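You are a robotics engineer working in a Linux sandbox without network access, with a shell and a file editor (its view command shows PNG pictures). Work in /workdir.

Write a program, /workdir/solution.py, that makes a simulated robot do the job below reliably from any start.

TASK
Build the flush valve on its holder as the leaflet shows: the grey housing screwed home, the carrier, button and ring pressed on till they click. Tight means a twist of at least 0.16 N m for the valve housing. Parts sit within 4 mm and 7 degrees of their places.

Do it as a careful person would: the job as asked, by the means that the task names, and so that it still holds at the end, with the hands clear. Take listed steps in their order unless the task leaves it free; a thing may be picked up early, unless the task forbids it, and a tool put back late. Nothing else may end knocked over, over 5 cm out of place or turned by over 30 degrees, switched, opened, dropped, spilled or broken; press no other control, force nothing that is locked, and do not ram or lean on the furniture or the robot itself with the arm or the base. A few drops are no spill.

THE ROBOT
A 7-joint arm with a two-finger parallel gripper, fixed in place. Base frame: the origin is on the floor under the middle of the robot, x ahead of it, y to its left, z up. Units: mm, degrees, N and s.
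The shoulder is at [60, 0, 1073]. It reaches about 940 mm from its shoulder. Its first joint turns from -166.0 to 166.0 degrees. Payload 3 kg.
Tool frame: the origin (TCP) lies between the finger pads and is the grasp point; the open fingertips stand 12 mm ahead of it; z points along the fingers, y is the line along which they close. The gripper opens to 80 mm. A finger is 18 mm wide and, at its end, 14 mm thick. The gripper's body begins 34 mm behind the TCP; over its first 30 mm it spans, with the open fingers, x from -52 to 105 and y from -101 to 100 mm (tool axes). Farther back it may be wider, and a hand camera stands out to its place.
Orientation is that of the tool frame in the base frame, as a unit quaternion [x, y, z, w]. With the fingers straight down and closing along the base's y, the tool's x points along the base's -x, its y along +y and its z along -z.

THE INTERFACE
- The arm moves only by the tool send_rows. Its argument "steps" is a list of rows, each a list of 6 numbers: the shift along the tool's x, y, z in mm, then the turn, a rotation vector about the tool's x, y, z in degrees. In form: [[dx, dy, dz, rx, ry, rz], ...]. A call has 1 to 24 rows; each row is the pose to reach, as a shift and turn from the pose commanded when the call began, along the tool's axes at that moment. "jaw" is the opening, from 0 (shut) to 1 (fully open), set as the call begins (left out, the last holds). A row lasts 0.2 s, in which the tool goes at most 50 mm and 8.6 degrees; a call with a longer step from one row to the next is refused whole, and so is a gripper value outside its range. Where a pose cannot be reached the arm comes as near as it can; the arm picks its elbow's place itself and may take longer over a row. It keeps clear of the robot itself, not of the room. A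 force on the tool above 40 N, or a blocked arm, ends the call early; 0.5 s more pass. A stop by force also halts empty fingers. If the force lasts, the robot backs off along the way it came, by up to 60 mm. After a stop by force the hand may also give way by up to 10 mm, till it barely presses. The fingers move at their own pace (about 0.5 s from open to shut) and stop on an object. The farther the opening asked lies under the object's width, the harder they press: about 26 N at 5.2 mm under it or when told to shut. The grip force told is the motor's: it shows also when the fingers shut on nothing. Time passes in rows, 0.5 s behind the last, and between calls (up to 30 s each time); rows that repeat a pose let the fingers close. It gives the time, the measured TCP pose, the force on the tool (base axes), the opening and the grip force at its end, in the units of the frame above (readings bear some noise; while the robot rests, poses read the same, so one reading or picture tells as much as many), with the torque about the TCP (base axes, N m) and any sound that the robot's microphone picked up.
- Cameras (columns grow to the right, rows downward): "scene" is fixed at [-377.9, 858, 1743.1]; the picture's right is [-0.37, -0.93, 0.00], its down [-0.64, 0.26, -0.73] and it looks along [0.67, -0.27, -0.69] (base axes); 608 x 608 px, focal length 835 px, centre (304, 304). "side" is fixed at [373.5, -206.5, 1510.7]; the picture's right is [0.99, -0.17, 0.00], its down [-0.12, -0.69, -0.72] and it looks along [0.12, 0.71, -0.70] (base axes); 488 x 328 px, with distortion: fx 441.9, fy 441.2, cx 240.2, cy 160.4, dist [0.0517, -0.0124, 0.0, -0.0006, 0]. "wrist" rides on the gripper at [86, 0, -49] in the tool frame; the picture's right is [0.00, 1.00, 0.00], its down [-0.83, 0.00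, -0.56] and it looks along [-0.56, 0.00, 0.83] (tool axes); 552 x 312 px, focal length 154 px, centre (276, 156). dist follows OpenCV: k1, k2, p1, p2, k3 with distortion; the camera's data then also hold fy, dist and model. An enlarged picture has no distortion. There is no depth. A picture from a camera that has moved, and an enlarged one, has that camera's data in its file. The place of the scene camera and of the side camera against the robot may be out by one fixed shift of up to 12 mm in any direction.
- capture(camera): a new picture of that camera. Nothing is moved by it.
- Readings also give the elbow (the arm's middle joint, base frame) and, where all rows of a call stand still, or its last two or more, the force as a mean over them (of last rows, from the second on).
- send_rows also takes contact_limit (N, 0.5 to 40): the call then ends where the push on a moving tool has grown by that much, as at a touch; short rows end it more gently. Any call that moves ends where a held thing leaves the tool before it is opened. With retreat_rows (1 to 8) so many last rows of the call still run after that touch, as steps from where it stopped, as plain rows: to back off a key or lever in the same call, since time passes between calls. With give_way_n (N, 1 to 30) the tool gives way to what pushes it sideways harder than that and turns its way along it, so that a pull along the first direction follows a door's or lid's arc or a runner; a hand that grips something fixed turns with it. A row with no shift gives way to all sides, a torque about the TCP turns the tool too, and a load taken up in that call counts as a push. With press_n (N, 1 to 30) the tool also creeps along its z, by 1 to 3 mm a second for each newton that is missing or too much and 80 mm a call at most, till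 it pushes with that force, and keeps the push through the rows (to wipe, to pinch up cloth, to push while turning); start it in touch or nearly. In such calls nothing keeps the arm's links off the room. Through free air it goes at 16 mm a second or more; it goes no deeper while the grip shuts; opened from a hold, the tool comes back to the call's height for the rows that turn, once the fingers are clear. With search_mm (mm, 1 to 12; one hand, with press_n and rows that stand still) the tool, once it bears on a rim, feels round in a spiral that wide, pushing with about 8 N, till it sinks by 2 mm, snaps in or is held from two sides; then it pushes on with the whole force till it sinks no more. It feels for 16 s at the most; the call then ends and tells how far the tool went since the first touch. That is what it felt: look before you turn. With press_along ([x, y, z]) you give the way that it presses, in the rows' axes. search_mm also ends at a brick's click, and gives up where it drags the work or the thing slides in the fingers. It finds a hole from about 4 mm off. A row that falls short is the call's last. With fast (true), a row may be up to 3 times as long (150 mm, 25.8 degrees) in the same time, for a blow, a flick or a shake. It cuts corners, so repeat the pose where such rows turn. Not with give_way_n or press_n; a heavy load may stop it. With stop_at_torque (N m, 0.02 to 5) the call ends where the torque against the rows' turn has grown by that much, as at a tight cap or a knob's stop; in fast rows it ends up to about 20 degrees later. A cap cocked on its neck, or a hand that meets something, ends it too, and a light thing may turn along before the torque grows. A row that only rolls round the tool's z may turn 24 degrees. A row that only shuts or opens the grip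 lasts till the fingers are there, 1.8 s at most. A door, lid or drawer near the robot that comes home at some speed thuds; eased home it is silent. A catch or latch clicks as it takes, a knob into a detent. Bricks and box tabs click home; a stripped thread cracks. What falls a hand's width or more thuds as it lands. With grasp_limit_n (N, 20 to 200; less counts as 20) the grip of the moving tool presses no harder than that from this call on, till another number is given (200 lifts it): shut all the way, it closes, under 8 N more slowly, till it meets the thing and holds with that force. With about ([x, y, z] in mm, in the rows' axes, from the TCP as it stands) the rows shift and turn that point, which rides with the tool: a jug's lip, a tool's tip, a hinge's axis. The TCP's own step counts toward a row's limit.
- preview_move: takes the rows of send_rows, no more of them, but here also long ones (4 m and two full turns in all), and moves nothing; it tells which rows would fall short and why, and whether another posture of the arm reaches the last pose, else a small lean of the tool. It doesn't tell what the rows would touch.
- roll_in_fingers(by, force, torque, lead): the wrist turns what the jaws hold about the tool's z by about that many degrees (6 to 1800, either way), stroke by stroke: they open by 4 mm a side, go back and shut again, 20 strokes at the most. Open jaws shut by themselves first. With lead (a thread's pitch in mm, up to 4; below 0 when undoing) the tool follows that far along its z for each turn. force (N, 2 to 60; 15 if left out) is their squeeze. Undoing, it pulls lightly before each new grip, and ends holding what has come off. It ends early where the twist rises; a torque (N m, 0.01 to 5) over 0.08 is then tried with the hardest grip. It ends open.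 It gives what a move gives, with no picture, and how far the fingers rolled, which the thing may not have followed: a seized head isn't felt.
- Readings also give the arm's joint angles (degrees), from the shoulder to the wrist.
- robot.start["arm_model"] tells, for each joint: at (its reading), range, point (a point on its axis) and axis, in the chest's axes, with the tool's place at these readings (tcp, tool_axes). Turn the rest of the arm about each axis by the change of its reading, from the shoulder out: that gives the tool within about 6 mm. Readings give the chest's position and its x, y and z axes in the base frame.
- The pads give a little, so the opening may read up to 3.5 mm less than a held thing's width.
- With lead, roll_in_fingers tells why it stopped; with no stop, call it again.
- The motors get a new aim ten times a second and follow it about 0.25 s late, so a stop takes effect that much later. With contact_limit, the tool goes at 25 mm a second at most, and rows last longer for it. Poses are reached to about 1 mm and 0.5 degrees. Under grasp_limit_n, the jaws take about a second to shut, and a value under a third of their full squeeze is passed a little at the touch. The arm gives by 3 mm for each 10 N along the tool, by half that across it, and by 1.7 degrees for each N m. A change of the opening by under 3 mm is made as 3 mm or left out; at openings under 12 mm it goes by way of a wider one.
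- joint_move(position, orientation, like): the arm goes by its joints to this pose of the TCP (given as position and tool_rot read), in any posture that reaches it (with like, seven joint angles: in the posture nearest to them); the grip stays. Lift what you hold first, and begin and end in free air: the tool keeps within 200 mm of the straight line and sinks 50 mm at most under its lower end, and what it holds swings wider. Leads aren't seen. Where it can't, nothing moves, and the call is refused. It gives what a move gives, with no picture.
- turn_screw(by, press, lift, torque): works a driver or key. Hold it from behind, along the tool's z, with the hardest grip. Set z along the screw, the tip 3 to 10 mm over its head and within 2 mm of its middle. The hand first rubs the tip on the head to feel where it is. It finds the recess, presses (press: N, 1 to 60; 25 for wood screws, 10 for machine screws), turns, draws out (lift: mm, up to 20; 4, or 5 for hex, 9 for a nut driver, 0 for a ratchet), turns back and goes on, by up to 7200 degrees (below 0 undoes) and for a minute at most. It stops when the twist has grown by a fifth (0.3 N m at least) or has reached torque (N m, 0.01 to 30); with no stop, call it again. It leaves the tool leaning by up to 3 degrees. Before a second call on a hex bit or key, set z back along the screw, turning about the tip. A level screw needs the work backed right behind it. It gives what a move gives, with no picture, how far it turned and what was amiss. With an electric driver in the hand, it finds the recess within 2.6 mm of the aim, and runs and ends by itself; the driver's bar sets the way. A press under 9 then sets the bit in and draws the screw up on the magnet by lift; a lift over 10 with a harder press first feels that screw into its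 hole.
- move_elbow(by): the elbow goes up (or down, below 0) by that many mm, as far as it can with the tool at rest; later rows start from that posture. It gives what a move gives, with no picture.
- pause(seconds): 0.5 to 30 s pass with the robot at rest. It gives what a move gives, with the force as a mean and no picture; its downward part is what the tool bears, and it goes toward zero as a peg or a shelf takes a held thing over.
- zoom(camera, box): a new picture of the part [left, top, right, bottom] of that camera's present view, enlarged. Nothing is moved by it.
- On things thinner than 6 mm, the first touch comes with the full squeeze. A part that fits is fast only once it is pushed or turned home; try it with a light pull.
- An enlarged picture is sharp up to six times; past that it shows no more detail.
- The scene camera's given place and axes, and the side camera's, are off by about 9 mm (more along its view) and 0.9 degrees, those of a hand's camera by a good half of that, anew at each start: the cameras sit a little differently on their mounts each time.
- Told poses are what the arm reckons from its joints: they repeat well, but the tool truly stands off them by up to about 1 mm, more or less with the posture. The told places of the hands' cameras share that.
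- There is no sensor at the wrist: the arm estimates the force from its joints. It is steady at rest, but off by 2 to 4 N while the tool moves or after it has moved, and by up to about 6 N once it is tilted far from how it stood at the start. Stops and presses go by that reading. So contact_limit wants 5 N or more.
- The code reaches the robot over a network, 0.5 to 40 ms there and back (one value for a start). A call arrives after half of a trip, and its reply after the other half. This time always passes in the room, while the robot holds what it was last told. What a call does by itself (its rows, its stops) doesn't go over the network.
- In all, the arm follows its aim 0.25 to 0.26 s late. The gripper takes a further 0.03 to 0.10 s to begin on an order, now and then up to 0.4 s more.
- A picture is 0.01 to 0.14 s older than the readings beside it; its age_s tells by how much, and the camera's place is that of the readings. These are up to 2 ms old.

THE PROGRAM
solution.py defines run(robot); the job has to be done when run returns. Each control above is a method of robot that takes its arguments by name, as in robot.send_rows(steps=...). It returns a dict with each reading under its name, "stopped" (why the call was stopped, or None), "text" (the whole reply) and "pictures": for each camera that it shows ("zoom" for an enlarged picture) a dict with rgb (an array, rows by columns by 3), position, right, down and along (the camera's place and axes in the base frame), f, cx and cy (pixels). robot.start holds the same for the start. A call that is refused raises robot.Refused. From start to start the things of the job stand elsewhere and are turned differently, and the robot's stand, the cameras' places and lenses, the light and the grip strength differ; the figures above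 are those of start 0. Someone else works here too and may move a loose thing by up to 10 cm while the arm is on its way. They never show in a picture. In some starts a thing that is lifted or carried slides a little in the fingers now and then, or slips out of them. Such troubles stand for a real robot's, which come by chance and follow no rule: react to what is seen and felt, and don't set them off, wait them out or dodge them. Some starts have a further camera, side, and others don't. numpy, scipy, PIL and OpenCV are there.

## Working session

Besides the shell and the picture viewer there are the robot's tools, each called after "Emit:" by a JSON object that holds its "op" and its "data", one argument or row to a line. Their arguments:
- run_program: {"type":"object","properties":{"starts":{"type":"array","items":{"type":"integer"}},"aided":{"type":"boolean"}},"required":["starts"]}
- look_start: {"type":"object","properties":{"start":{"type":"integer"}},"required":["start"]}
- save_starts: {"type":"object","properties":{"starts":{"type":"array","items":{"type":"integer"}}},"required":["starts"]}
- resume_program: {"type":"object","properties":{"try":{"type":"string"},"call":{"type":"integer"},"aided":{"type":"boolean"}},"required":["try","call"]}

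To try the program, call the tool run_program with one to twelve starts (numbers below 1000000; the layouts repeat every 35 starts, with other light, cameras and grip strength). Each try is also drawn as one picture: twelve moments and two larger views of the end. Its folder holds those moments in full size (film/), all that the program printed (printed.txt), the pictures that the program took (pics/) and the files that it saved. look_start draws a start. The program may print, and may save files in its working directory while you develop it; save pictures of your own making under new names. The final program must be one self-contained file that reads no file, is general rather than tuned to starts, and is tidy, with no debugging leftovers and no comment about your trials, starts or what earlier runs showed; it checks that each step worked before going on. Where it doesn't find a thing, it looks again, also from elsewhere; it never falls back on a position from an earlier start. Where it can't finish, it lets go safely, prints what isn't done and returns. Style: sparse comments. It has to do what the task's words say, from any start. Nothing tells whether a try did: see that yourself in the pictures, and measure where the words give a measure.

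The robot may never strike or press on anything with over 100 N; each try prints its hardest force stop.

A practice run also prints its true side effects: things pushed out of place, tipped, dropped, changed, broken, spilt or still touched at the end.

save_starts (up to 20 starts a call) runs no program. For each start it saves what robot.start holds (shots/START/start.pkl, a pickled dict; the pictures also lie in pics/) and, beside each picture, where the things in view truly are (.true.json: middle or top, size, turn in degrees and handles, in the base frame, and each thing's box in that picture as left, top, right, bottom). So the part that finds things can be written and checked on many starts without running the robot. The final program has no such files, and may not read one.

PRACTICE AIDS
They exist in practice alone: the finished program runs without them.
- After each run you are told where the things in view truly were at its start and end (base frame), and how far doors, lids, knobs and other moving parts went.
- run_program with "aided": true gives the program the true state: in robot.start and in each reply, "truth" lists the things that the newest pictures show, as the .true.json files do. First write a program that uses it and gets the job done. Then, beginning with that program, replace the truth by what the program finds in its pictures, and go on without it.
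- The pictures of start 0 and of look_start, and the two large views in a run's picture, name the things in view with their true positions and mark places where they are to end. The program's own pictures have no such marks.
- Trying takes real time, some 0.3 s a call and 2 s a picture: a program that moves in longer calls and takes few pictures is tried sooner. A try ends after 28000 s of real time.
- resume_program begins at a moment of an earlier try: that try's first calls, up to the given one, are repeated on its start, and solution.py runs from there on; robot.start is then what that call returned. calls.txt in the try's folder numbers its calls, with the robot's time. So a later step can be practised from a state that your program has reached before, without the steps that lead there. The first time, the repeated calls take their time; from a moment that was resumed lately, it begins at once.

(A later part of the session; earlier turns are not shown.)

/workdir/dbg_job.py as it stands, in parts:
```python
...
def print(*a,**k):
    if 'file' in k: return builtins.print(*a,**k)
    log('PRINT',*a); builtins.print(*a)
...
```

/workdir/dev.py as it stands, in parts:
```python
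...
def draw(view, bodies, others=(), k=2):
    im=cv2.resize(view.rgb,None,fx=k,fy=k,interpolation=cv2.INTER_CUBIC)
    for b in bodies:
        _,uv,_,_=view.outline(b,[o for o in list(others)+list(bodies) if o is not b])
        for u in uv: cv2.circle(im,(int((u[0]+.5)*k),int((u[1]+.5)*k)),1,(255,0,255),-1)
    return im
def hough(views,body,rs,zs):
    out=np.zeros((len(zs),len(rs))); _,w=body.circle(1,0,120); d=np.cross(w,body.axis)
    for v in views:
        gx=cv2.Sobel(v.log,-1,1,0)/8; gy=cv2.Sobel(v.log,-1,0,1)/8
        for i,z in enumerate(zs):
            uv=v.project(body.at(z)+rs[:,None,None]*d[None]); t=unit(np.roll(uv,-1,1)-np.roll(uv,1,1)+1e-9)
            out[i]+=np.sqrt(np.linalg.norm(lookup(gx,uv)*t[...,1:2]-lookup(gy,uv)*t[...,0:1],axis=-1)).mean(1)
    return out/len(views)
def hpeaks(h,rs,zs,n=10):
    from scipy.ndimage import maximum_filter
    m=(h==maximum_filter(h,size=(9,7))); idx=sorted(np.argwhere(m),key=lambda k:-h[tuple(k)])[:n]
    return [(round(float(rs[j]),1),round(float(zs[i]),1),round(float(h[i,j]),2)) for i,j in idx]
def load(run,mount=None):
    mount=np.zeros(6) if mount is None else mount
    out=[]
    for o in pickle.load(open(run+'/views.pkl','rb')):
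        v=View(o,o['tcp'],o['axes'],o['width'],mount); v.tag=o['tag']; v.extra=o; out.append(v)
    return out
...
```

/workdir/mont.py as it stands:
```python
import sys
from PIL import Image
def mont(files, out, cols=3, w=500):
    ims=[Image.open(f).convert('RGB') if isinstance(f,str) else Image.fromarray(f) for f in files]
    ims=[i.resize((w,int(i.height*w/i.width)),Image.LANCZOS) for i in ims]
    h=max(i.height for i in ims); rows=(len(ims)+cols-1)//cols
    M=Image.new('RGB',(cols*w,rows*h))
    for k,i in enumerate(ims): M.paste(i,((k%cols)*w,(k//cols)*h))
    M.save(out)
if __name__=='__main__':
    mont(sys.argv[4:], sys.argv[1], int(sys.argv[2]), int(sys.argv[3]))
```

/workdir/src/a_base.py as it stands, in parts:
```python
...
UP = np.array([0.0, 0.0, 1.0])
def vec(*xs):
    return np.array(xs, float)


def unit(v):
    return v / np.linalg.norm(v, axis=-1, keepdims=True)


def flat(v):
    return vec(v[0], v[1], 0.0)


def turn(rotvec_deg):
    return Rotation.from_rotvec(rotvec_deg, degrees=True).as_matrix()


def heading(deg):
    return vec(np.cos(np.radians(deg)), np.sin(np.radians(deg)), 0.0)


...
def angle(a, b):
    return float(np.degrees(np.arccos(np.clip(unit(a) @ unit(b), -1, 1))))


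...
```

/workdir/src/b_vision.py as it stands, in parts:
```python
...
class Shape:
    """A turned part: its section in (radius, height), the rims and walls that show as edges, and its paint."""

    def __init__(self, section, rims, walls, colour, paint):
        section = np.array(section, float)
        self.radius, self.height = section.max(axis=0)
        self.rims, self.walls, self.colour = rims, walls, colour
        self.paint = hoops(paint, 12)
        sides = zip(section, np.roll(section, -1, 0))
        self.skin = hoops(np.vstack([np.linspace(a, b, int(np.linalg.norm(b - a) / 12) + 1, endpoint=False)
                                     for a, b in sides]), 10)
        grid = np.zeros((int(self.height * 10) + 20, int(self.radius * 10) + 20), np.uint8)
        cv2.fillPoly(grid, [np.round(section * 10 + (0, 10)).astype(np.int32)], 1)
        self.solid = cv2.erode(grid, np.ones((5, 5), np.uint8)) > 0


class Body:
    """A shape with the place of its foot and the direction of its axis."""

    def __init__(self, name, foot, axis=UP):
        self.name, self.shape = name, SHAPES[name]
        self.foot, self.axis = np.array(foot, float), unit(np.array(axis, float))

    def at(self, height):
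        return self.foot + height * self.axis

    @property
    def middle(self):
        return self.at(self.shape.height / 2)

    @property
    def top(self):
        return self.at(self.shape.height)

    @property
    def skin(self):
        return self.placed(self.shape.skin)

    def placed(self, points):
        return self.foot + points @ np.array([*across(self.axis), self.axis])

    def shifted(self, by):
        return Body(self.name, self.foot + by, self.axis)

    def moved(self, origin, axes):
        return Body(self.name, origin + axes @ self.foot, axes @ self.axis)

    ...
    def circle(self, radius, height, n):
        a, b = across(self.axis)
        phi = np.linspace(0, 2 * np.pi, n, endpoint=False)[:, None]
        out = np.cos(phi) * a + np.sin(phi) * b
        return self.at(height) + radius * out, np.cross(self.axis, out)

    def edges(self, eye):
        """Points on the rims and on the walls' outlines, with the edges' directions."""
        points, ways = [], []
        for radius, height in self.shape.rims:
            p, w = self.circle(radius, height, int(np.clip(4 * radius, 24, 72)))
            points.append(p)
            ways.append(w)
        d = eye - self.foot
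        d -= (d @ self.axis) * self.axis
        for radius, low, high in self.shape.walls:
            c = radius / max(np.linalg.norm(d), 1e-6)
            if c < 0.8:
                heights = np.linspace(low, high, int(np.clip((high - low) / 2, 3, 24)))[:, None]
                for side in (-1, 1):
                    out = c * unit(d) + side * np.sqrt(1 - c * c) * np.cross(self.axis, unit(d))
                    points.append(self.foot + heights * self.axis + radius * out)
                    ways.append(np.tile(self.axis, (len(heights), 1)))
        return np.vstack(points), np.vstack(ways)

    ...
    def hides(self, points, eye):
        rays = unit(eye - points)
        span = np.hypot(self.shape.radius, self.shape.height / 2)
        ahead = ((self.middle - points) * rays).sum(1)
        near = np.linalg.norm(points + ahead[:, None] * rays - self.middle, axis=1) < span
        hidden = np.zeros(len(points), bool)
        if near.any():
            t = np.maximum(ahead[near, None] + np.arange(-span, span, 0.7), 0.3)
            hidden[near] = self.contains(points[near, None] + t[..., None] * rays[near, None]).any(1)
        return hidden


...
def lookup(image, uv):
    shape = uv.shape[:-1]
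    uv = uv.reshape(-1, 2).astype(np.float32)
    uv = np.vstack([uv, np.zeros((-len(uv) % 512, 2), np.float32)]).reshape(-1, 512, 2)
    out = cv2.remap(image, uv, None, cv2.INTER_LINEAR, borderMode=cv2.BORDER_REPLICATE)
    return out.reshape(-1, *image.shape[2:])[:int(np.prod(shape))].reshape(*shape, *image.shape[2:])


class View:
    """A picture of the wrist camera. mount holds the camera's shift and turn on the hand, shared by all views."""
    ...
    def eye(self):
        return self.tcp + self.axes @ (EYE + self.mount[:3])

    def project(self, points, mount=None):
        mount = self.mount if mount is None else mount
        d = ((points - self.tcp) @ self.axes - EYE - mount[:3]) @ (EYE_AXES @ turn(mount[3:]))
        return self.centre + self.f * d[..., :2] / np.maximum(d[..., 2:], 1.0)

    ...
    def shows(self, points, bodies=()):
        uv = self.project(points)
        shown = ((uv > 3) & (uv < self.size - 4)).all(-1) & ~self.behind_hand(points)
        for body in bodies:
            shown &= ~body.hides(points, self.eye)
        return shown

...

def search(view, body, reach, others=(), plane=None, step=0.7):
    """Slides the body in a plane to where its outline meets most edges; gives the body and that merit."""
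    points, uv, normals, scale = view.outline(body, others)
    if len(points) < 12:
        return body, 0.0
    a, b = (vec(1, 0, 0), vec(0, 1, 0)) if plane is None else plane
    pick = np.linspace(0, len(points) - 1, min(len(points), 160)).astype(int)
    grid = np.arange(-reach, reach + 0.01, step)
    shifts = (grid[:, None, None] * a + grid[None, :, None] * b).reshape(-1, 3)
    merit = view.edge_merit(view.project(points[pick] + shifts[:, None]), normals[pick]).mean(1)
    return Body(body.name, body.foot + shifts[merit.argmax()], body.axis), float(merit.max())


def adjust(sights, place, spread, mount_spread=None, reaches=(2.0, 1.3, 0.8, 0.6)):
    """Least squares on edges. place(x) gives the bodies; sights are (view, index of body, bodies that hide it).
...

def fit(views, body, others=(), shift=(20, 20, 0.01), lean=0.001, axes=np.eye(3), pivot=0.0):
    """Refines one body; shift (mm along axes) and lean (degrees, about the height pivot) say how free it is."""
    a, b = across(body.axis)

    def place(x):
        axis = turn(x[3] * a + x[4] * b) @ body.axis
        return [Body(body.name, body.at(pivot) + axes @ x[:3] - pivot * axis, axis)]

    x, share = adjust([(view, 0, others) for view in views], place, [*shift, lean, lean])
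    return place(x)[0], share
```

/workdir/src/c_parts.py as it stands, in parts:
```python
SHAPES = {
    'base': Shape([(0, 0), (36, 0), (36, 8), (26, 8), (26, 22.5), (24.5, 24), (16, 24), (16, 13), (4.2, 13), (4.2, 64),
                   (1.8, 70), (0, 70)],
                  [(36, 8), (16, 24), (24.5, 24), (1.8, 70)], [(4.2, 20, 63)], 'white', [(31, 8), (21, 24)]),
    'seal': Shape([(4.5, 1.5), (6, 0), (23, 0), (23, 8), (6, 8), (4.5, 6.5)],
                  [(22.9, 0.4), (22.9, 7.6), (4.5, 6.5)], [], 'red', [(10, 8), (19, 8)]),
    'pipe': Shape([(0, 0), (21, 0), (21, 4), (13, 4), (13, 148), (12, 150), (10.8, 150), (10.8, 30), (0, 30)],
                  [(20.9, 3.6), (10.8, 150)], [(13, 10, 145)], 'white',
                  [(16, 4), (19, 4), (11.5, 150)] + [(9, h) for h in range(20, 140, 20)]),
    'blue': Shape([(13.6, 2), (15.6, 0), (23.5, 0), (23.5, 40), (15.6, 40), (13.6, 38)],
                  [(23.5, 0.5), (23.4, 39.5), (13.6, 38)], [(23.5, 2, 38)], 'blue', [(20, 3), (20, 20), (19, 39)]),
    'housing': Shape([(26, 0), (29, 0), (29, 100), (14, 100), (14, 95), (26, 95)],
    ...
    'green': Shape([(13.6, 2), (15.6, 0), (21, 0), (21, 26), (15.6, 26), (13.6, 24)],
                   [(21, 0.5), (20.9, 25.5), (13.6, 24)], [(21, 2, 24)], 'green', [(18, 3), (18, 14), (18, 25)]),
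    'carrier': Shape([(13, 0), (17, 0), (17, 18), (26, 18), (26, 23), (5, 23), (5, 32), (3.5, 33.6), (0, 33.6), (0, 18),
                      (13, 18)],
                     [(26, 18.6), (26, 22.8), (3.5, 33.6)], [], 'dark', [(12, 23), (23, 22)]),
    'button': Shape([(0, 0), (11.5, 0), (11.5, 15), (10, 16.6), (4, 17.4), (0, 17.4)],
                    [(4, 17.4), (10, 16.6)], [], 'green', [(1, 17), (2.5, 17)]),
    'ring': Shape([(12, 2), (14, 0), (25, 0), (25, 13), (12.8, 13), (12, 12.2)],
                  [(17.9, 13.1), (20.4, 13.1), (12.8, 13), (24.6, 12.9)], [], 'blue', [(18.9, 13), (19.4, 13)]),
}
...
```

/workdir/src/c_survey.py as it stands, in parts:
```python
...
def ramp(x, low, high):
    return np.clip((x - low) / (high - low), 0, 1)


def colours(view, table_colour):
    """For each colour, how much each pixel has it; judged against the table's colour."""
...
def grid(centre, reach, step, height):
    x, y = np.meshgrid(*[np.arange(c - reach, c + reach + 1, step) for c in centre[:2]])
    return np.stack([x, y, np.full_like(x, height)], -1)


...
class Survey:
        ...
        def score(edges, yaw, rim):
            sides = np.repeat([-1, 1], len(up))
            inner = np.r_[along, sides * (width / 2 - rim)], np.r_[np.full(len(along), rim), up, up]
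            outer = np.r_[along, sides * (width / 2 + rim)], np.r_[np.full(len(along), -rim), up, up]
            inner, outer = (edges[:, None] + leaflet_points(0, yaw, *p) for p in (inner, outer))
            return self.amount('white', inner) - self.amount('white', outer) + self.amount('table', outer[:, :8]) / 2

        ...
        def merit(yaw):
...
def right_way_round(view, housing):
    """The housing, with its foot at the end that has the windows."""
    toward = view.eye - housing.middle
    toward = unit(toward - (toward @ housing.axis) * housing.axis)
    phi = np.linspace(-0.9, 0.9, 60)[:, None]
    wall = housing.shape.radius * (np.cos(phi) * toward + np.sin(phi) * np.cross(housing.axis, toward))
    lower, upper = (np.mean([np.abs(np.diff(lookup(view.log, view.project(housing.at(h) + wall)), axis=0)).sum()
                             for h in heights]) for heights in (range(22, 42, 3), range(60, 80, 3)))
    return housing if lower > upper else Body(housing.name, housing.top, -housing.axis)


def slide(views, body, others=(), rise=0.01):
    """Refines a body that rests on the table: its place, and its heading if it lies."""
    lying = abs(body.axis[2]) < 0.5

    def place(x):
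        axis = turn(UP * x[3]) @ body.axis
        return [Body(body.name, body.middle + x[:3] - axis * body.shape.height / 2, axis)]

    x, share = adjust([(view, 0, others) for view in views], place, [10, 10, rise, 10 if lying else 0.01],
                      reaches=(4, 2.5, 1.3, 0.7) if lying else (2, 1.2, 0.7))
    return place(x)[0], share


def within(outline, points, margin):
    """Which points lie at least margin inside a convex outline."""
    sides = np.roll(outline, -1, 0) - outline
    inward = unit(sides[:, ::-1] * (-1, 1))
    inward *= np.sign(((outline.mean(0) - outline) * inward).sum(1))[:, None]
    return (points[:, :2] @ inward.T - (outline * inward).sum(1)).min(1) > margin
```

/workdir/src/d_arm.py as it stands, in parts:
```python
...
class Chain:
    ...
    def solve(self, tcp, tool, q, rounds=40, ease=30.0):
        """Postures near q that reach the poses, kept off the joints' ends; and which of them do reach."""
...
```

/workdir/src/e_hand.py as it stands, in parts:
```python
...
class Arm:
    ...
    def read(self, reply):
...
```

Emit:
{"op": "run_program", "data": {
  "starts": [35,36,37,38],
  "aided": true
}}

```text
start 35: the program ran to its end; ended at 378 s after 339 calls; force stops 0; side effects: none; picture: runs/022_start35/film.png
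truly, at the start (base frame, mm): valve seal middle [462.0, 628.0, 744.0], turned 140.0 degrees; overflow pipe middle [202.0, 628.0, 815.0], turned 20.0 degrees; large float middle [241.0, 707.0, 760.0], turned -53.0 degrees; small float middle [589.0, 532.0, 753.0], turned 47.0 degrees; valve housing middle [729.0, 275.0, 769.0], turned 79.0 degrees; button carrier middle [386.0, 673.0, 757.0], turned -96.0 degrees; half flush button middle [402.0, 366.0, 749.0], turned -144.0 degrees; full flush ring middle [657.0, 205.0, 746.0], turned 154.0 degrees
truly, at the end (base frame, mm): valve seal middle [462.0, 628.0, 744.0], turned 140.0 degrees; overflow pipe middle [113.0, 601.0, 755.0], turned 121.0 degrees; large float middle [241.0, 707.0, 760.0], turned -53.0 degrees; small float middle [166.0, 720.0, 761.0], turned -152.0 degrees; valve housing middle [729.0, 275.0, 769.0], turned 79.0 degrees; button carrier middle [720.0, 212.0, 757.0], turned -150.0 degrees; half flush button middle [628.0, 122.0, 749.0], turned -93.0 degrees; full flush ring middle [548.0, 313.0, 746.0], turned 57.0 degrees
ring [548.0, 313.0, 746.0] 180
button [628.0, 122.0, 749.0] 180
carrier [720.0, 212.0, 757.0] 180
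('pipe', 0, 90) the overflow pipe slipped out of the fingers
green [166.0, 720.0, 761.0] 90

start 36: the program ran to its end; ended at 380 s after 364 calls; force stops 0; side effects: none; picture: runs/022_start36/film.png
truly, at the start (base frame, mm): valve seal middle [286.0, 553.0, 744.0], turned 153.0 degrees; overflow pipe middle [448.0, 415.0, 815.0], turned -112.0 degrees; large float middle [442.0, 669.0, 760.0], turned 175.0 degrees; small float middle [695.0, 437.0, 753.0], turned 128.0 degrees; valve housing middle [548.0, 602.0, 769.0], turned 34.0 degrees; button carrier middle [393.0, 531.0, 757.0], turned 16.0 degrees; half flush button middle [481.0, 311.0, 749.0], turned 88.0 degrees; full flush ring middle [686.0, 336.0, 746.0], turned 126.0 degrees
truly, at the end (base frame, mm): valve seal middle [835.0, 394.0, 763.0], turned -113.0 degrees; overflow pipe middle [711.0, 264.0, 757.0], turned -145.0 degrees; large float middle [442.0, 669.0, 760.0], turned 175.0 degrees; small float middle [695.0, 437.0, 753.0], turned 128.0 degrees; valve housing middle [548.0, 602.0, 769.0], turned 34.0 degrees; button carrier middle [239.0, 643.0, 757.0], turned 57.0 degrees; half flush button middle [679.0, 90.0, 749.0], turned 64.0 degrees; full flush ring middle [584.0, 235.0, 746.0], turned 114.0 degrees
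ring [584.0, 235.0, 746.0] 0
button [679.0, 90.0, 749.0] 0
carrier [239.0, 643.0, 757.0] 0
seal [835.0, 394.0, 763.0] 90
Traceback (most recent call last):
  File "solution.py", line 1631, in run
    try: toss(job,robot,*p)
         ~~~~^^^^^^^^^^^^^^
  File "solution.py", line 1622, in toss
    room.fixed.append(c+hoops([(np.hypot(R.radius,R.height/2),h) for h in (-10,10,30)],10))
                                         ^
UnboundLocalError: cannot access local variable 'R' where it is not associated with a value

pipe [711.0, 264.0, 757.0] 93

start 37: the program ran to its end; ended at 323 s after 318 calls; force stops 0; side effects: none; picture: runs/022_start37/film.png
truly, at the start (base frame, mm): valve seal middle [99.0, 617.0, 744.0], turned -112.0 degrees; overflow pipe middle [164.0, 654.0, 815.0], turned 139.0 degrees; large float middle [241.0, 667.0, 760.0], turned -46.0 degrees; small float middle [494.0, 572.0, 753.0], turned 24.0 degrees; valve housing middle [461.0, 385.0, 769.0], turned -48.0 degrees; button carrier middle [306.0, 752.0, 757.0], turned -150.0 degrees; half flush button middle [564.0, 340.0, 749.0], turned 24.0 degrees; full flush ring middle [387.0, 315.0, 746.0], turned 15.0 degrees
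truly, at the end (base frame, mm): valve seal middle [99.0, 617.0, 744.0], turned -112.0 degrees; overflow pipe middle [164.0, 654.0, 815.0], turned 139.0 degrees; large float middle [540.0, 436.0, 760.0], turned -165.0 degrees; small float middle [500.0, 572.0, 753.0], turned 21.0 degrees; valve housing middle [501.0, 305.0, 770.0], turned 114.0 degrees; button carrier middle [451.0, 573.0, 770.0], turned 129.0 degrees; half flush button middle [422.0, 506.0, 767.0], turned 70.0 degrees; full flush ring middle [448.0, 583.0, 746.0], turned 103.0 degrees; flush valve leaflet middle [556.0, 733.0, 873.0], turned -42.0 degrees
ring [448.0, 583.0, 746.0] 180
button [423.0, 509.0, 767.0] 0
carrier [451.0, 573.0, 770.0] 151
blue [540.0, 436.0, 760.0] 180

start 38: the program ran to its end; ended at 357 s after 325 calls; force stops 0; side effects: none; picture: runs/022_start38/film.png
truly, at the start (base frame, mm): valve seal middle [684.0, 438.0, 744.0], turned -110.0 degrees; overflow pipe middle [479.0, 593.0, 815.0], turned -39.0 degrees; large float middle [419.0, 662.0, 760.0], turned -134.0 degrees; small float middle [607.0, 275.0, 753.0], turned -88.0 degrees; valve housing middle [444.0, 476.0, 769.0], turned -179.0 degrees; button carrier middle [491.0, 699.0, 757.0], turned -48.0 degrees; half flush button middle [667.0, 584.0, 749.0], turned -150.0 degrees; full flush ring middle [706.0, 336.0, 746.0], turned -155.0 degrees
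truly, at the end (base frame, mm): valve seal middle [684.0, 438.0, 744.0], turned -110.0 degrees; overflow pipe middle [696.0, 206.0, 757.0], turned -176.0 degrees; large float middle [419.0, 662.0, 760.0], turned -134.0 degrees; small float middle [593.0, 281.0, 753.0], turned -71.0 degrees; valve housing middle [444.0, 476.0, 769.0], turned -179.0 degrees; button carrier middle [614.0, 333.0, 757.0], turned -162.0 degrees; half flush button middle [279.0, 703.0, 752.0], turned 71.0 degrees; full flush ring middle [251.0, 579.0, 746.0], turned 100.0 degrees
Traceback (most recent call last):
  File "solution.py", line 1631, in run
    try: toss(job,robot,*p)
         ~~~~^^^^^^^^^^^^^^
  File "solution.py", line 1612, in toss
    t=truth_of(robot,name); log(name,t); print(name,t['centre'],t['tilt'])
                                                    ~^^^^^^^^^^
TypeError: 'NoneType' object is not subscriptable

button [279.0, 703.0, 752.0] 90
carrier [609.0, 323.0, 760.0] 148
pipe [696.0, 206.0, 757.0] 93
('green', 0, 90) a move was cut short: stopped in row 8: the force on the tool changed by as much as was asked; the commanded pose now lies on the row's line, as far along as the tool got
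```

```bash
cd /workdir && python3 - <<'E'
from dev import *
ims=[]
for n in (35,36,37,38):
    V=[v for v in load(f'runs/022_start{n}') if v.tag.startswith('loc:')]
    print(n,[(v.extra['name'],v.extra['truth']['tilt']) for v in V])
    ims+=[v.rgb for v in V]
mont(ims,'v/a.png',6,330)
E
```

```text
35 [('ring', 180), ('ring', 180), ('ring', 180), ('button', 180), ('button', 180), ('button', 180), ('carrier', 180), ('carrier', 180), ('carrier', 180), ('green', 90), ('green', 90), ('green', 90)]
36 [('ring', 0), ('ring', 0), ('ring', 0), ('button', 0), ('button', 0), ('button', 0), ('carrier', 0), ('carrier', 0), ('carrier', 0), ('pipe', 93), ('pipe', 93), ('pipe', 93)]
37 [('ring', 180), ('ring', 180), ('ring', 180), ('button', 0), ('button', 0), ('button', 0), ('carrier', 151), ('carrier', 151), ('carrier', 151), ('blue', 180), ('blue', 180), ('blue', 180)]
38 [('button', 90), ('button', 90), ('button', 90), ('carrier', 148), ('carrier', 148), ('carrier', 148), ('pipe', 93), ('pipe', 93), ('pipe', 93)]
```

View /workdir/v/a.png

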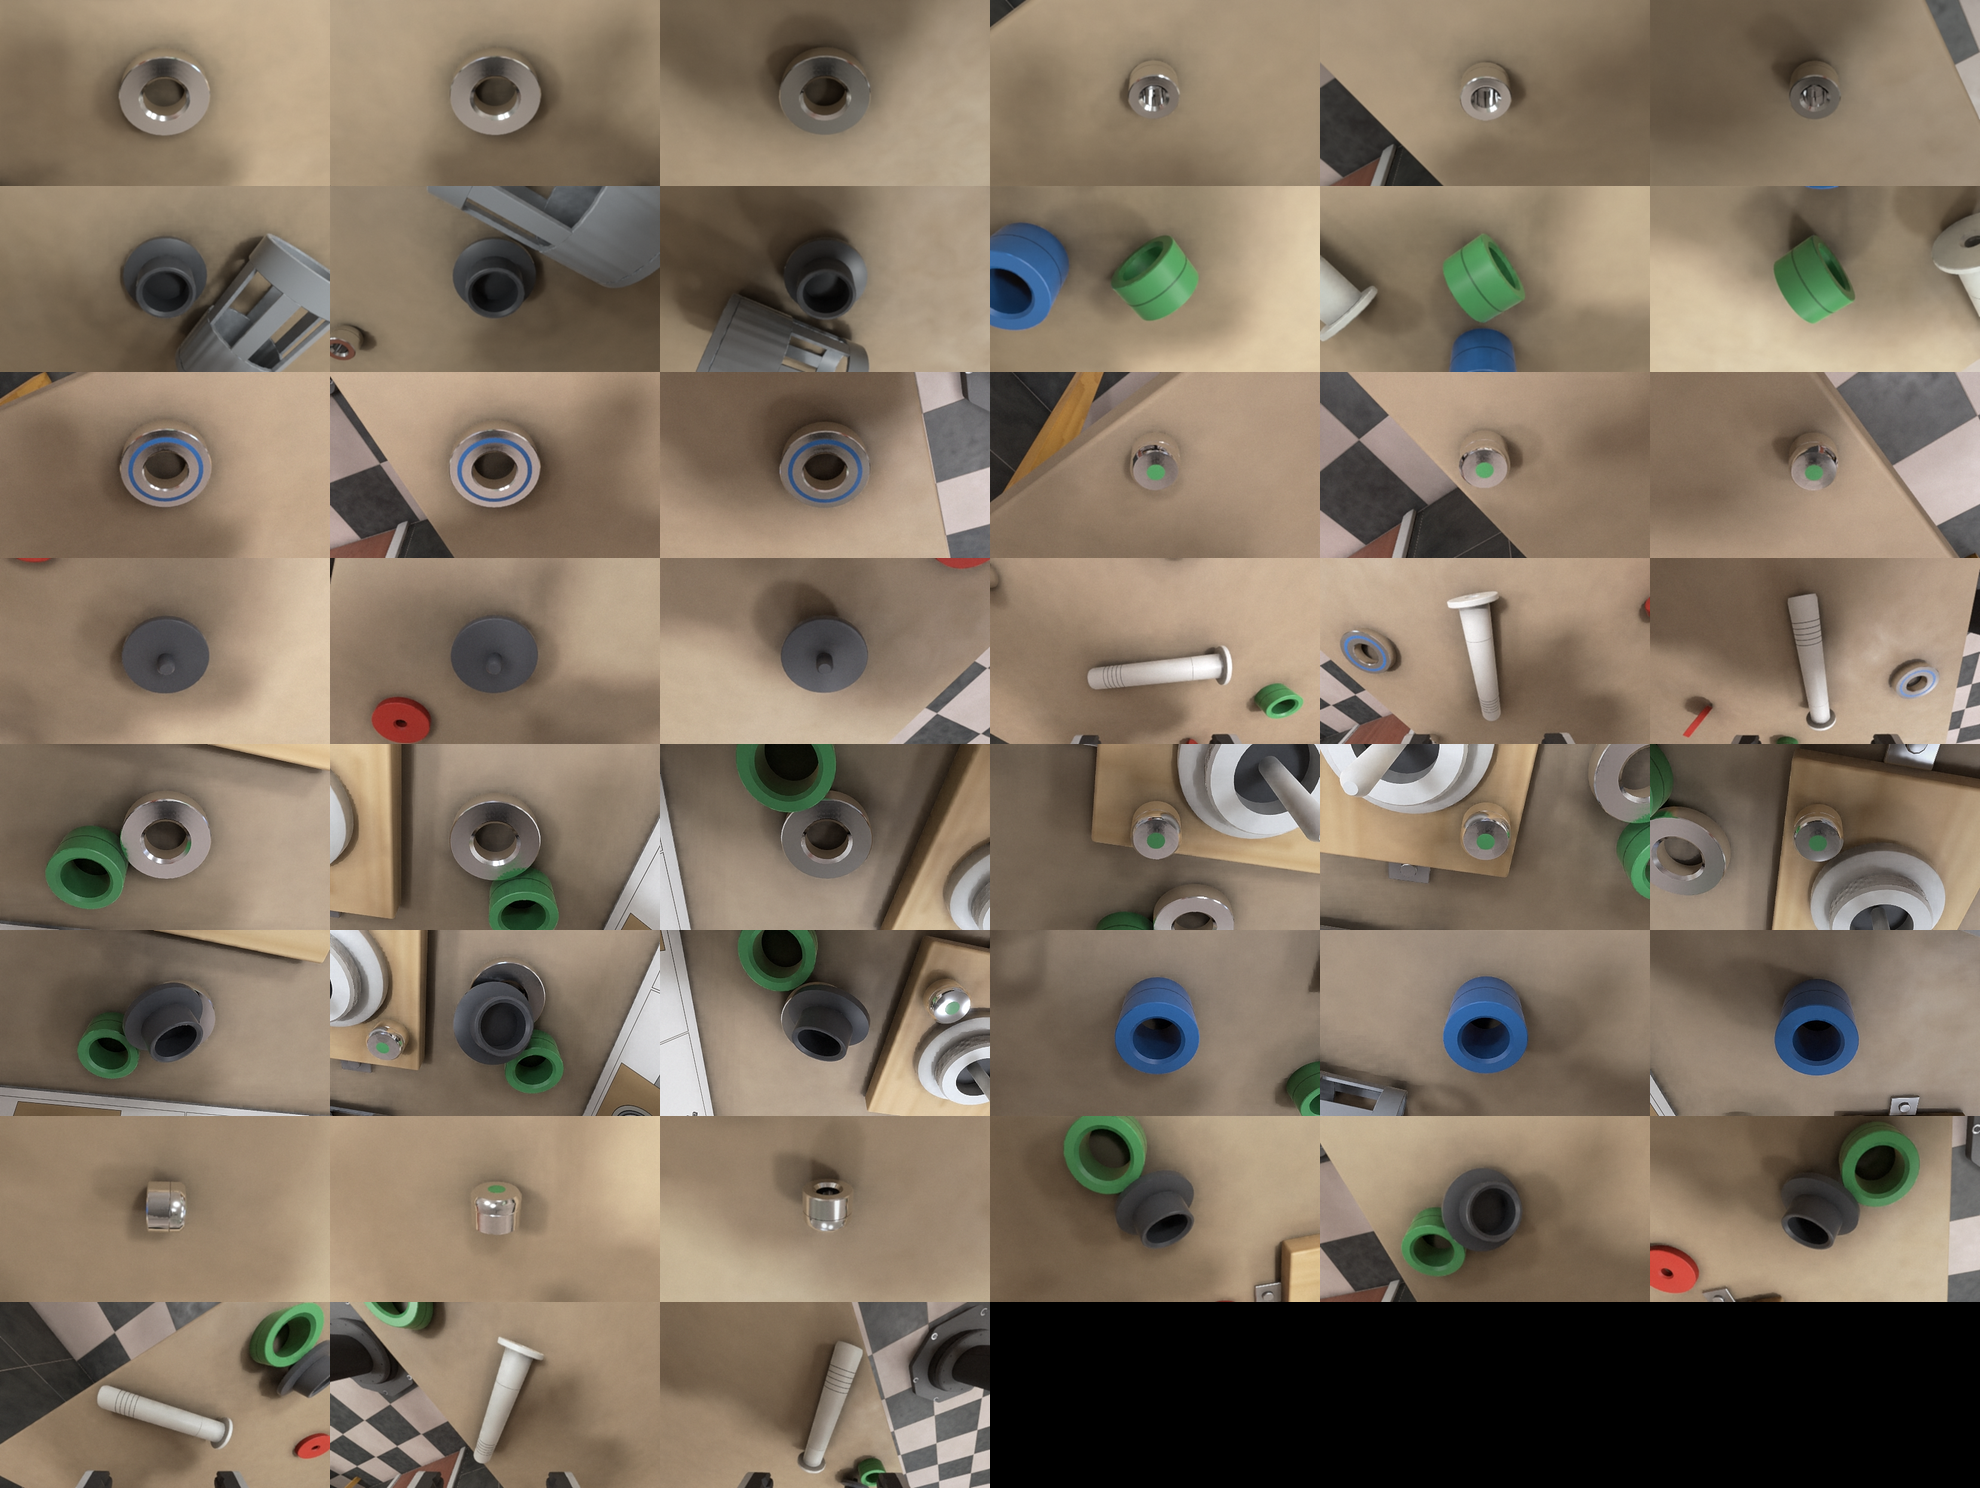

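```bash
cd /workdir && cat > t12.py <<'E'
from dev import *
def cases():
    out=[]
    for n in (35,36,37,38):
        V=load(f'runs/022_start{n}')
        for v in V: v.mount=v.extra['mount']
        for i,v in enumerate(V):
            if v.tag=='pano' and 'truth' in v.extra:
                L=[]
                for w in V[i+1:i+4]:
                    if not w.tag.startswith('loc:'): break
                    L.append(w)
                out.append((n,v.extra['name'],v.extra['truth'],v,L))
    return out
if __name__=='__main__':
    C=cases(); ims=[]
    for n,name,t,p,L in C:
        c=vec(*t['centre'])
        if t['tilt']==180 and n==35:
            H=SHAPES[name].height; b=Body(name,flat(c)+(740+H)*UP,-UP)
            rs=np.arange(2,28,.1); zs=np.arange(-2,H+2,.2)
            best=max(((dx,dy) for dx in np.arange(-1.5,1.6,.5) for dy in np.arange(-1.5,1.6,.5)),key=lambda d:hough(L,b.shifted(vec(*d,0)),rs[::2],zs[:20:2]).max())
            print(name,best,hpeaks(hough(L,b.shifted(vec(*best,0)),rs,zs),rs,zs,9))
        if name=='button' and t['tilt']>0 or n==35 and name in('ring','carrier'):
            for v in L:
                u=v.project(c).astype(int); r=50 if name=='button' else 100
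                ims.append(cv2.resize(v.rgb[u[1]-r:u[1]+r,u[0]-r:u[0]+r],(400,400),interpolation=cv2.INTER_CUBIC))
    mont(ims,'v/a.png',6,320)
E
python3 t12.py
```

```text
ring (np.float64(0.0), np.float64(-0.5)) [(11.8, 2.0, 0.43), (12.6, 3.4, 0.41), (24.5, -0.4, 0.36), (25.1, 0.6, 0.35), (9.9, 8.4, 0.34), (10.8, 9.8, 0.34), (13.4, -1.4, 0.32), (14.0, -0.2, 0.32), (8.8, 10.8, 0.25)]
button (np.float64(0.0), np.float64(-0.5)) [(5.4, 1.8, 0.42), (3.4, 6.2, 0.42), (4.3, 4.0, 0.41), (6.7, -0.0, 0.38), (4.5, 0.2, 0.37), (5.2, 4.2, 0.37), (3.0, -2.0, 0.35), (3.4, 1.8, 0.35), (2.6, 7.8, 0.35)]
carrier (np.float64(0.0), np.float64(0.0)) [(13.2, 2.0, 0.53), (14.9, 4.8, 0.4), (17.0, 0.6, 0.36), (15.1, -0.4, 0.35), (15.5, -1.8, 0.34), (26.1, 19.6, 0.34), (17.5, 8.4, 0.31), (12.0, 6.4, 0.3), (12.6, 9.8, 0.3)]
```

View /workdir/v/a.png

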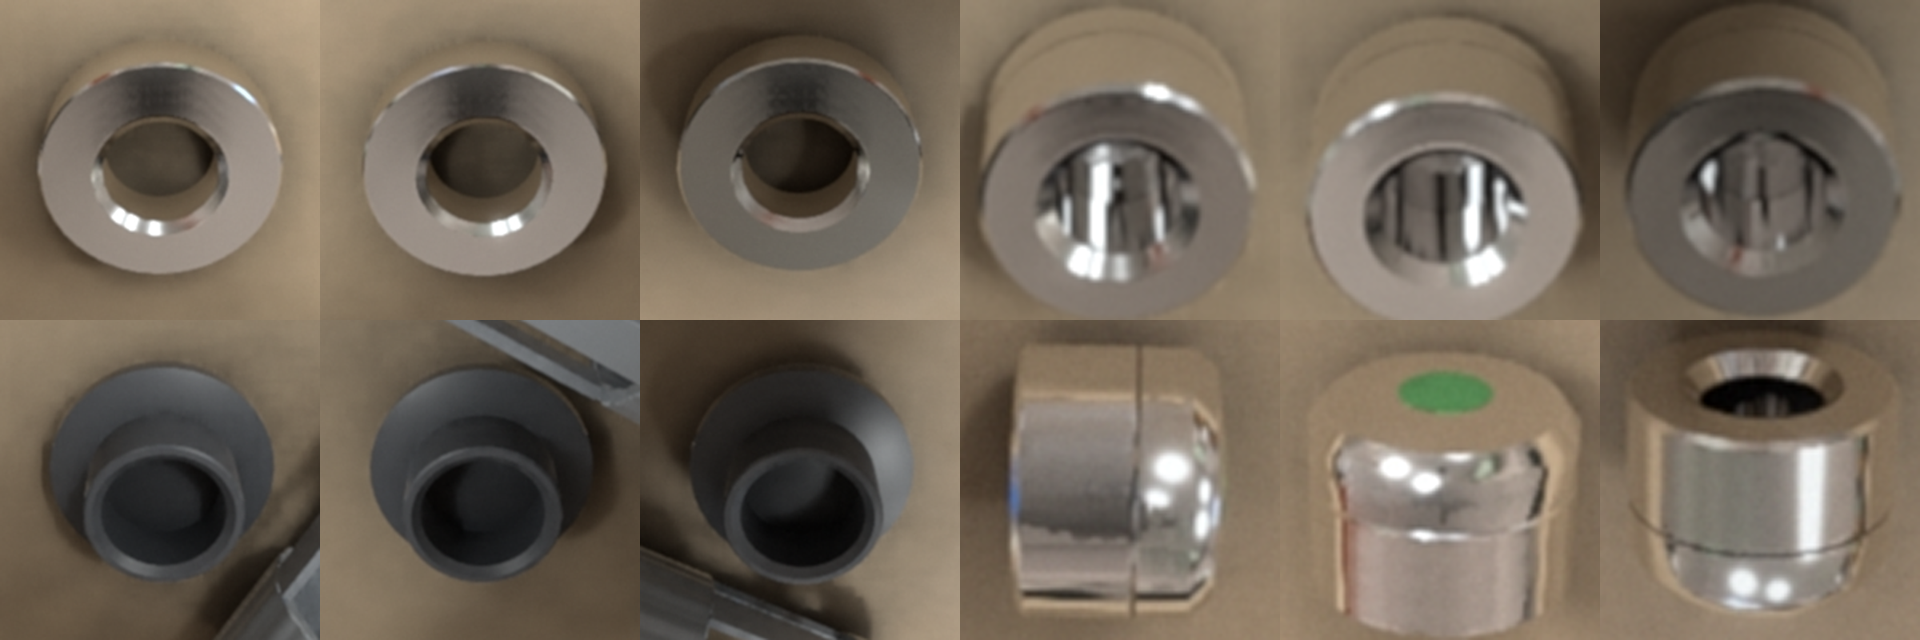

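```bash
cd /workdir && cp -r src src_020 && python3 - <<'E'
p='src/b_vision.py'; s=open(p).read()
s=s.replace('''    """A turned part: its section in (radius, height), the rims and walls that show as edges, and its paint."""

    def __init__(self, section, rims, walls, colour, paint):
        section = np.array(section, float)
        self.radius, self.height = section.max(axis=0)
        self.rims, self.walls, self.colour = rims, walls, colour
''','''    """A turned part: its section in (radius, height), the rims and walls that show as edges, its paint,
    and the further rims that show from the side or from below."""

    def __init__(self, section, rims, walls, colour, paint, under=()):
        section = np.array(section, float)
        self.radius, self.height = section.max(axis=0)
        self.extent = np.hypot(self.radius, self.height / 2)
        self.rims, self.walls, self.colour, self.under = rims, walls, colour, under
''')
s=s.replace('''        points, ways = [], []
        for radius, height in self.shape.rims:
''','''        points, ways = [], []
        for radius, height in [*self.shape.rims, *(self.shape.under if (eye - self.top) @ self.axis < 0 else ())]:
''')
s=s.replace('''        span = np.hypot(self.shape.radius, self.shape.height / 2)
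''','''        span = self.shape.extent
''')
s=s.replace('''    def placed(self, points):''','''    @property
    def flipped(self):
        return Body(self.name, self.top, -self.axis)

    def placed(self, points):''')
s=s.replace('''    def moved(self, origin, axes):''','''    def turned(self, axis, pivot):
        """The body with that axis, turned about its point at the height pivot."""
        return Body(self.name, self.at(pivot) - pivot * axis, axis)

    def moved(self, origin, axes):''')
s=s.replace('''    def project(self, points, mount=None):''','''    def coarse(self, by):
        """The same view, smaller by that factor."""
        rgb = cv2.resize(self.rgb, None, fx=1 / by, fy=1 / by, interpolation=cv2.INTER_AREA)
        cx, cy = (self.centre + 0.5) / by
        return View({'rgb': rgb, 'f': self.f / by, 'cx': cx, 'cy': cy}, self.tcp, self.axes, self.width, self.mount)

    def project(self, points, mount=None):''')
s=s.replace('''def search(view, body, reach, others=(), plane=None, step=0.7):
    """Slides the body in a plane to where its outline meets most edges; gives the body and that merit."""
''','''def search(view, body, reach, others=(), plane=None, step=0.7):
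    """Slides the body in a plane, by one reach or one for each way, to where its outline meets most edges.

    Gives the body and that merit."""
''')
s=s.replace('''    grid = np.arange(-reach, reach + 0.01, step)
    shifts = (grid[:, None, None] * a + grid[None, :, None] * b).reshape(-1, 3)
''','''    u, v = (np.arange(-r, r + 0.01, step) for r in np.broadcast_to(reach, 2))
    shifts = (u[:, None, None] * a + v[None, :, None] * b).reshape(-1, 3)
''')
s=s.replace('''def fit(views, body, others=(), shift=(20, 20, 0.01), lean=0.001, axes=np.eye(3), pivot=0.0):''','''def fit(views, body, others=(), shift=(20, 20, 0.01), lean=0.001, axes=np.eye(3), pivot=0.0, **options):''')
s=s.replace('''        axis = turn(x[3] * a + x[4] * b) @ body.axis
        return [Body(body.name, body.at(pivot) + axes @ x[:3] - pivot * axis, axis)]

    x, share = adjust([(view, 0, others) for view in views], place, [*shift, lean, lean])''','''        return [body.turned(turn(x[3] * a + x[4] * b) @ body.axis, pivot).shifted(axes @ x[:3])]

    x, share = adjust([(view, 0, others) for view in views], place, [*shift, lean, lean], **options)''')
open(p,'w').write(s)
p='src/c_parts.py'; s=open(p).read()
s=s.replace("[], 'red', [(10, 8), (19, 8)]),","[], 'red', [(10, 8), (19, 8)], [(4.5, 1.5)]),")
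s=s.replace("[(9, h) for h in range(20, 140, 20)]),","[(9, h) for h in range(20, 140, 20)],\n                  [(21, 0.2), (13, 149)]),")
s=s.replace("'blue', [(20, 3), (20, 20), (19, 39)]),","'blue', [(20, 3), (20, 20), (19, 39)],\n                  [(13.6, 2)]),")
s=s.replace("'green', [(18, 3), (18, 14), (18, 25)]),","'green', [(18, 3), (18, 14), (18, 25)],\n                   [(13.6, 2)]),")
s=s.replace("""Shape([(13, 0), (17, 0), (17, 18), (26, 18), (26, 23), (5, 23), (5, 32), (3.5, 33.6), (0, 33.6), (0, 18),
                      (13, 18)],""","""Shape([(13.2, 2), (15, 0), (17, 0), (17, 18), (26, 18), (26, 23), (5, 23), (5, 32), (3.5, 33.6), (0, 33.6),
                      (0, 18), (13.2, 18)],""")
s=s.replace("[], 'dark', [(12, 23), (23, 22)]),","[], 'dark', [(12, 23), (23, 22)], [(17, 0.2), (13.2, 2)]),")
s=s.replace("""Shape([(0, 0), (11.5, 0), (11.5, 15), (10, 16.6), (4, 17.4), (0, 17.4)],
                    [(4, 17.4), (10, 16.6)], [], 'green', [(1, 17), (2.5, 17)]),""","""Shape([(5.2, 1.6), (6.8, 0), (11.5, 0), (11.5, 15), (10, 16.6), (4, 17.4), (0, 17.4), (0, 11), (5.2, 11)],
                    [(4, 17.4), (10, 16.6)], [], 'green', [(1, 17.2), (2.5, 17.2)],
                    [(11.4, 0.1), (6.8, 0), (5.2, 1.6), (11.5, 10)]),""")
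s=s.replace("[], 'blue', [(18.9, 13), (19.4, 13)]),","[], 'blue', [(18.9, 13), (19.4, 13)],\n                  [(24.6, 0.1), (14, 0), (12, 2)]),")
s+='''EITHER_WAY_UP = ('seal', 'blue', 'green')
CHROME = ('button', 'ring')
'''
open(p,'w').write(s)
p='src/c_survey.py'; s=open(p).read()
s=s.replace("housing if lower > upper else Body(housing.name, housing.top, -housing.axis)","housing if lower > upper else housing.flipped")
s=s.replace('''    lying = abs(body.axis[2]) < 0.5

    def place(x):
        axis = turn(UP * x[3]) @ body.axis
        return [Body(body.name, body.middle + x[:3] - axis * body.shape.height / 2, axis)]
''','''    lying = abs(body.axis[2]) < 0.97

    def place(x):
        return [body.turned(turn(UP * x[3]) @ body.axis, body.shape.height / 2).shifted(x[:3])]
''')
s=s.replace('''def within(outline''','''def directions(spacing):
    """Directions all round, about spacing degrees apart."""
    return [np.sin(np.radians(tilt)) * heading(yaw) + np.cos(np.radians(tilt)) * UP
            for tilt in np.linspace(0, 180, 2 * round(90 / spacing) + 1)
            for yaw in np.linspace(0, 360, int(360 / spacing * np.sin(np.radians(tilt))) + 1, endpoint=False)]


def meeting(views, points):
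    """The place nearest to the lines of sight, each from a view to its point."""
    rays = [unit(point - view.eye) for view, point in zip(views, points)]
    planes = [np.eye(3) - np.outer(ray, ray) + 1e-4 * np.eye(3) for ray in rays]
    return np.linalg.solve(sum(planes), sum(plane @ point for plane, point in zip(planes, points)))


def any_pose(views, name, point, reach, others, table_colour):
    """The pose of a part that lies any way with its middle near the point, from several close views; and a score."""
    shape, guesses = SHAPES[name], []
    grain, half = shape.extent / 20, shape.height / 2
    small = [view.coarse(max(grain * view.f / np.linalg.norm(point - view.eye), 1)) for view in views]
    for axis in directions(13):
        if axis[2] > -0.1 or name not in EITHER_WAY_UP:
            body = Body(name, point - half * axis, axis)
            found = [search(view, body, reach, others, step=1.3 * grain) for view in small]
            middle = meeting(views, [seen.middle for seen, _ in found])
            stray = np.mean([np.linalg.norm(np.cross(middle - seen.middle, unit(middle - view.eye)))
                             for view, (seen, _) in zip(views, found)])
            guesses.append((np.mean([merit for _, merit in found]) - 0.02 * stray / grain, body.shifted(middle - point)))
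    marks, poses = [colours(view, table_colour)[shape.colour] for view in views], []
    for _, body in sorted(guesses, key=lambda pair: -pair[0])[:8]:
        body = fit(small, body, others, (9, 9, 9), 12, pivot=half, reaches=(3 * grain, 2 * grain, grain))[0]
        body, share = fit(views, body, others, (3, 3, 3), 4, pivot=half)
        if name == 'housing':
            body = right_way_round(views[0], body)
        paint = body.placed(shape.paint)
        shown = [lookup(mark, view.project(paint))[view.shows(paint, [body] * (name in CHROME) + others)]
                 for mark, view in zip(marks, views)]
        poses.append((share * np.sqrt(np.mean(np.r_[0.7, np.concatenate(shown)])), body))
    return max(poses, key=lambda pair: pair[0])


def within(outline''')
open(p,'w').write(s)
E
cat > t13.py <<'E'
from t12 import *
import time
rng=np.random.default_rng(int(sys.argv[1]) if len(sys.argv)>1 else 0); ims=[]
for n,name,t,p,L in cases():
    if not L: continue
    c=vec(*t['centre']); t0=time.time()
    others=[Body(k,*b) for k,b in p.extra['known'].items() if k!=name]
    pt=c+vec(*rng.uniform(-9,9,2),rng.uniform(-6,6))
    sc,b=any_pose(L,name,pt,SHAPES[name].extent/3+10,others,p.extra['colour'])
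    print(n,name,t['tilt'],'->',round(angle(b.axis,UP)),'err',b.middle-c,'score %.2f'%sc,'low %.1f'%b.skin[:,2].min(),'%.1fs'%(time.time()-t0),flush=True)
    ims.append(draw(L[0],[b],others,1))
mont(ims,'v/a.png',5,400)
E
python3 t13.py
```

```text
35 ring 180 -> 180 err [ 0.52 -0.26  0.37] score 0.81 low 739.7 7.0s
35 button 180 -> 172 err [ 0.33 -1.79 -1.12] score 0.65 low 738.7 6.2s
35 carrier 180 -> 179 err [-0.1  -0.01 -0.32] score 0.90 low 739.8 6.3s
35 green 90 -> 90 err [ 0.3  -0.66 -0.23] score 0.87 low 739.9 3.3s
36 ring 0 -> 0 err [-0.13  0.61  0.59] score 0.95 low 740.0 6.8s
36 button 0 -> 1 err [ 0.38  0.36 -0.55] score 0.98 low 739.6 5.9s
36 carrier 0 -> 0 err [0.05 0.39 0.41] score 0.92 low 740.5 4.8s
36 pipe 93 -> 93 err [ 0.69 -0.11 -0.29] score 0.78 low 739.7 5.1s
37 ring 180 -> 180 err [ 0.02 -0.56  0.12] score 0.83 low 739.5 7.1s
37 button 0 -> 0 err [-0.17 -0.52 -0.92] score 0.98 low 757.3 5.8s
37 carrier 151 -> 152 err [ 0.35 -0.1  -0.87] score 0.94 low 751.3 4.9s
37 blue 180 -> 0 err [-0.53  0.21 -0.3 ] score 0.93 low 739.7 3.0s
38 button 90 -> 89 err [ 0.31 -0.02 -0.66] score 0.91 low 740.0 5.7s
38 carrier 148 -> 148 err [-0.44  0.36 -0.43] score 0.90 low 740.7 5.1s
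38 pipe 93 -> 93 err [ 0.18 -0.59 -0.01] score 0.77 low 740.0 5.2s
```

```bash
cd /workdir && cat > t14.py <<'E'
from t12 import *
for n,name,t,p,L in cases():
    if not L or n not in (37,35): continue
    c=vec(*t['centre'])
    others=[Body(k,*b) for k,b in p.extra['known'].items() if k!=name]
    r=[]
    for nm in ('ring','button','carrier'):
        if nm==name: continue
        sc,b=any_pose(L,nm,c,SHAPES[nm].extent/3+10,others,p.extra['colour']); r.append((nm,round(sc,2),round(angle(b.axis,UP)),round(b.skin[:,2].min())))
    print(n,name,r,flush=True)
E
python3 t14.py; python3 - <<'E'
import sys; sys.path.insert(0,'/workdir')
from t12 import *
ims=[]
for n,name,t,p,L in cases():
    if name in CHROME and t['tilt']>0:
        u=p.project(vec(*t['centre'])).astype(int)
        g=p.log; m=np.sqrt(sum((cv2.Sobel(g,-1,i,1-i)/8)**2 for i in (0,1)).sum(2))
        cl=ramp(cv2.GaussianBlur(np.maximum(m-0.012,0),(0,0),5),0.004,0.02)
        im=p.rgb.copy(); cv2.circle(im,tuple(map(int,u)),45,(255,0,255),2)
        ims+=[im,np.dstack([cl*255]*3).astype(np.uint8)]
mont(ims,'v/a.png',2,700)
E
```

```text
35 ring [('button', np.float32(0.1), 22, 729), ('carrier', np.float32(0.27), 9, 725)]
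35 button [('ring', np.float32(0.19), 123, 734), ('carrier', np.float32(0.09), 159, 709)]
35 carrier [('ring', np.float32(0.4), 173, 754), ('button', np.float32(0.46), 122, 753)]
35 green [('ring', np.float32(0.08), 106, 716), ('button', np.float32(0.38), 79, 757), ('carrier', np.float32(0.03), 156, 743)]
37 ring [('button', np.float32(0.43), 84, 737), ('carrier', np.float32(0.3), 6, 726)]
37 button [('ring', np.float32(0.44), 88, 743), ('carrier', np.float32(0.15), 99, 730)]
37 carrier [('ring', np.float32(0.48), 142, 758), ('button', np.float32(0.57), 149, 763)]
37 blue [('ring', np.float32(0.48), 178, 763), ('button', np.float32(0.51), 136, 760), ('carrier', np.float32(0.25), 167, 739)]
```

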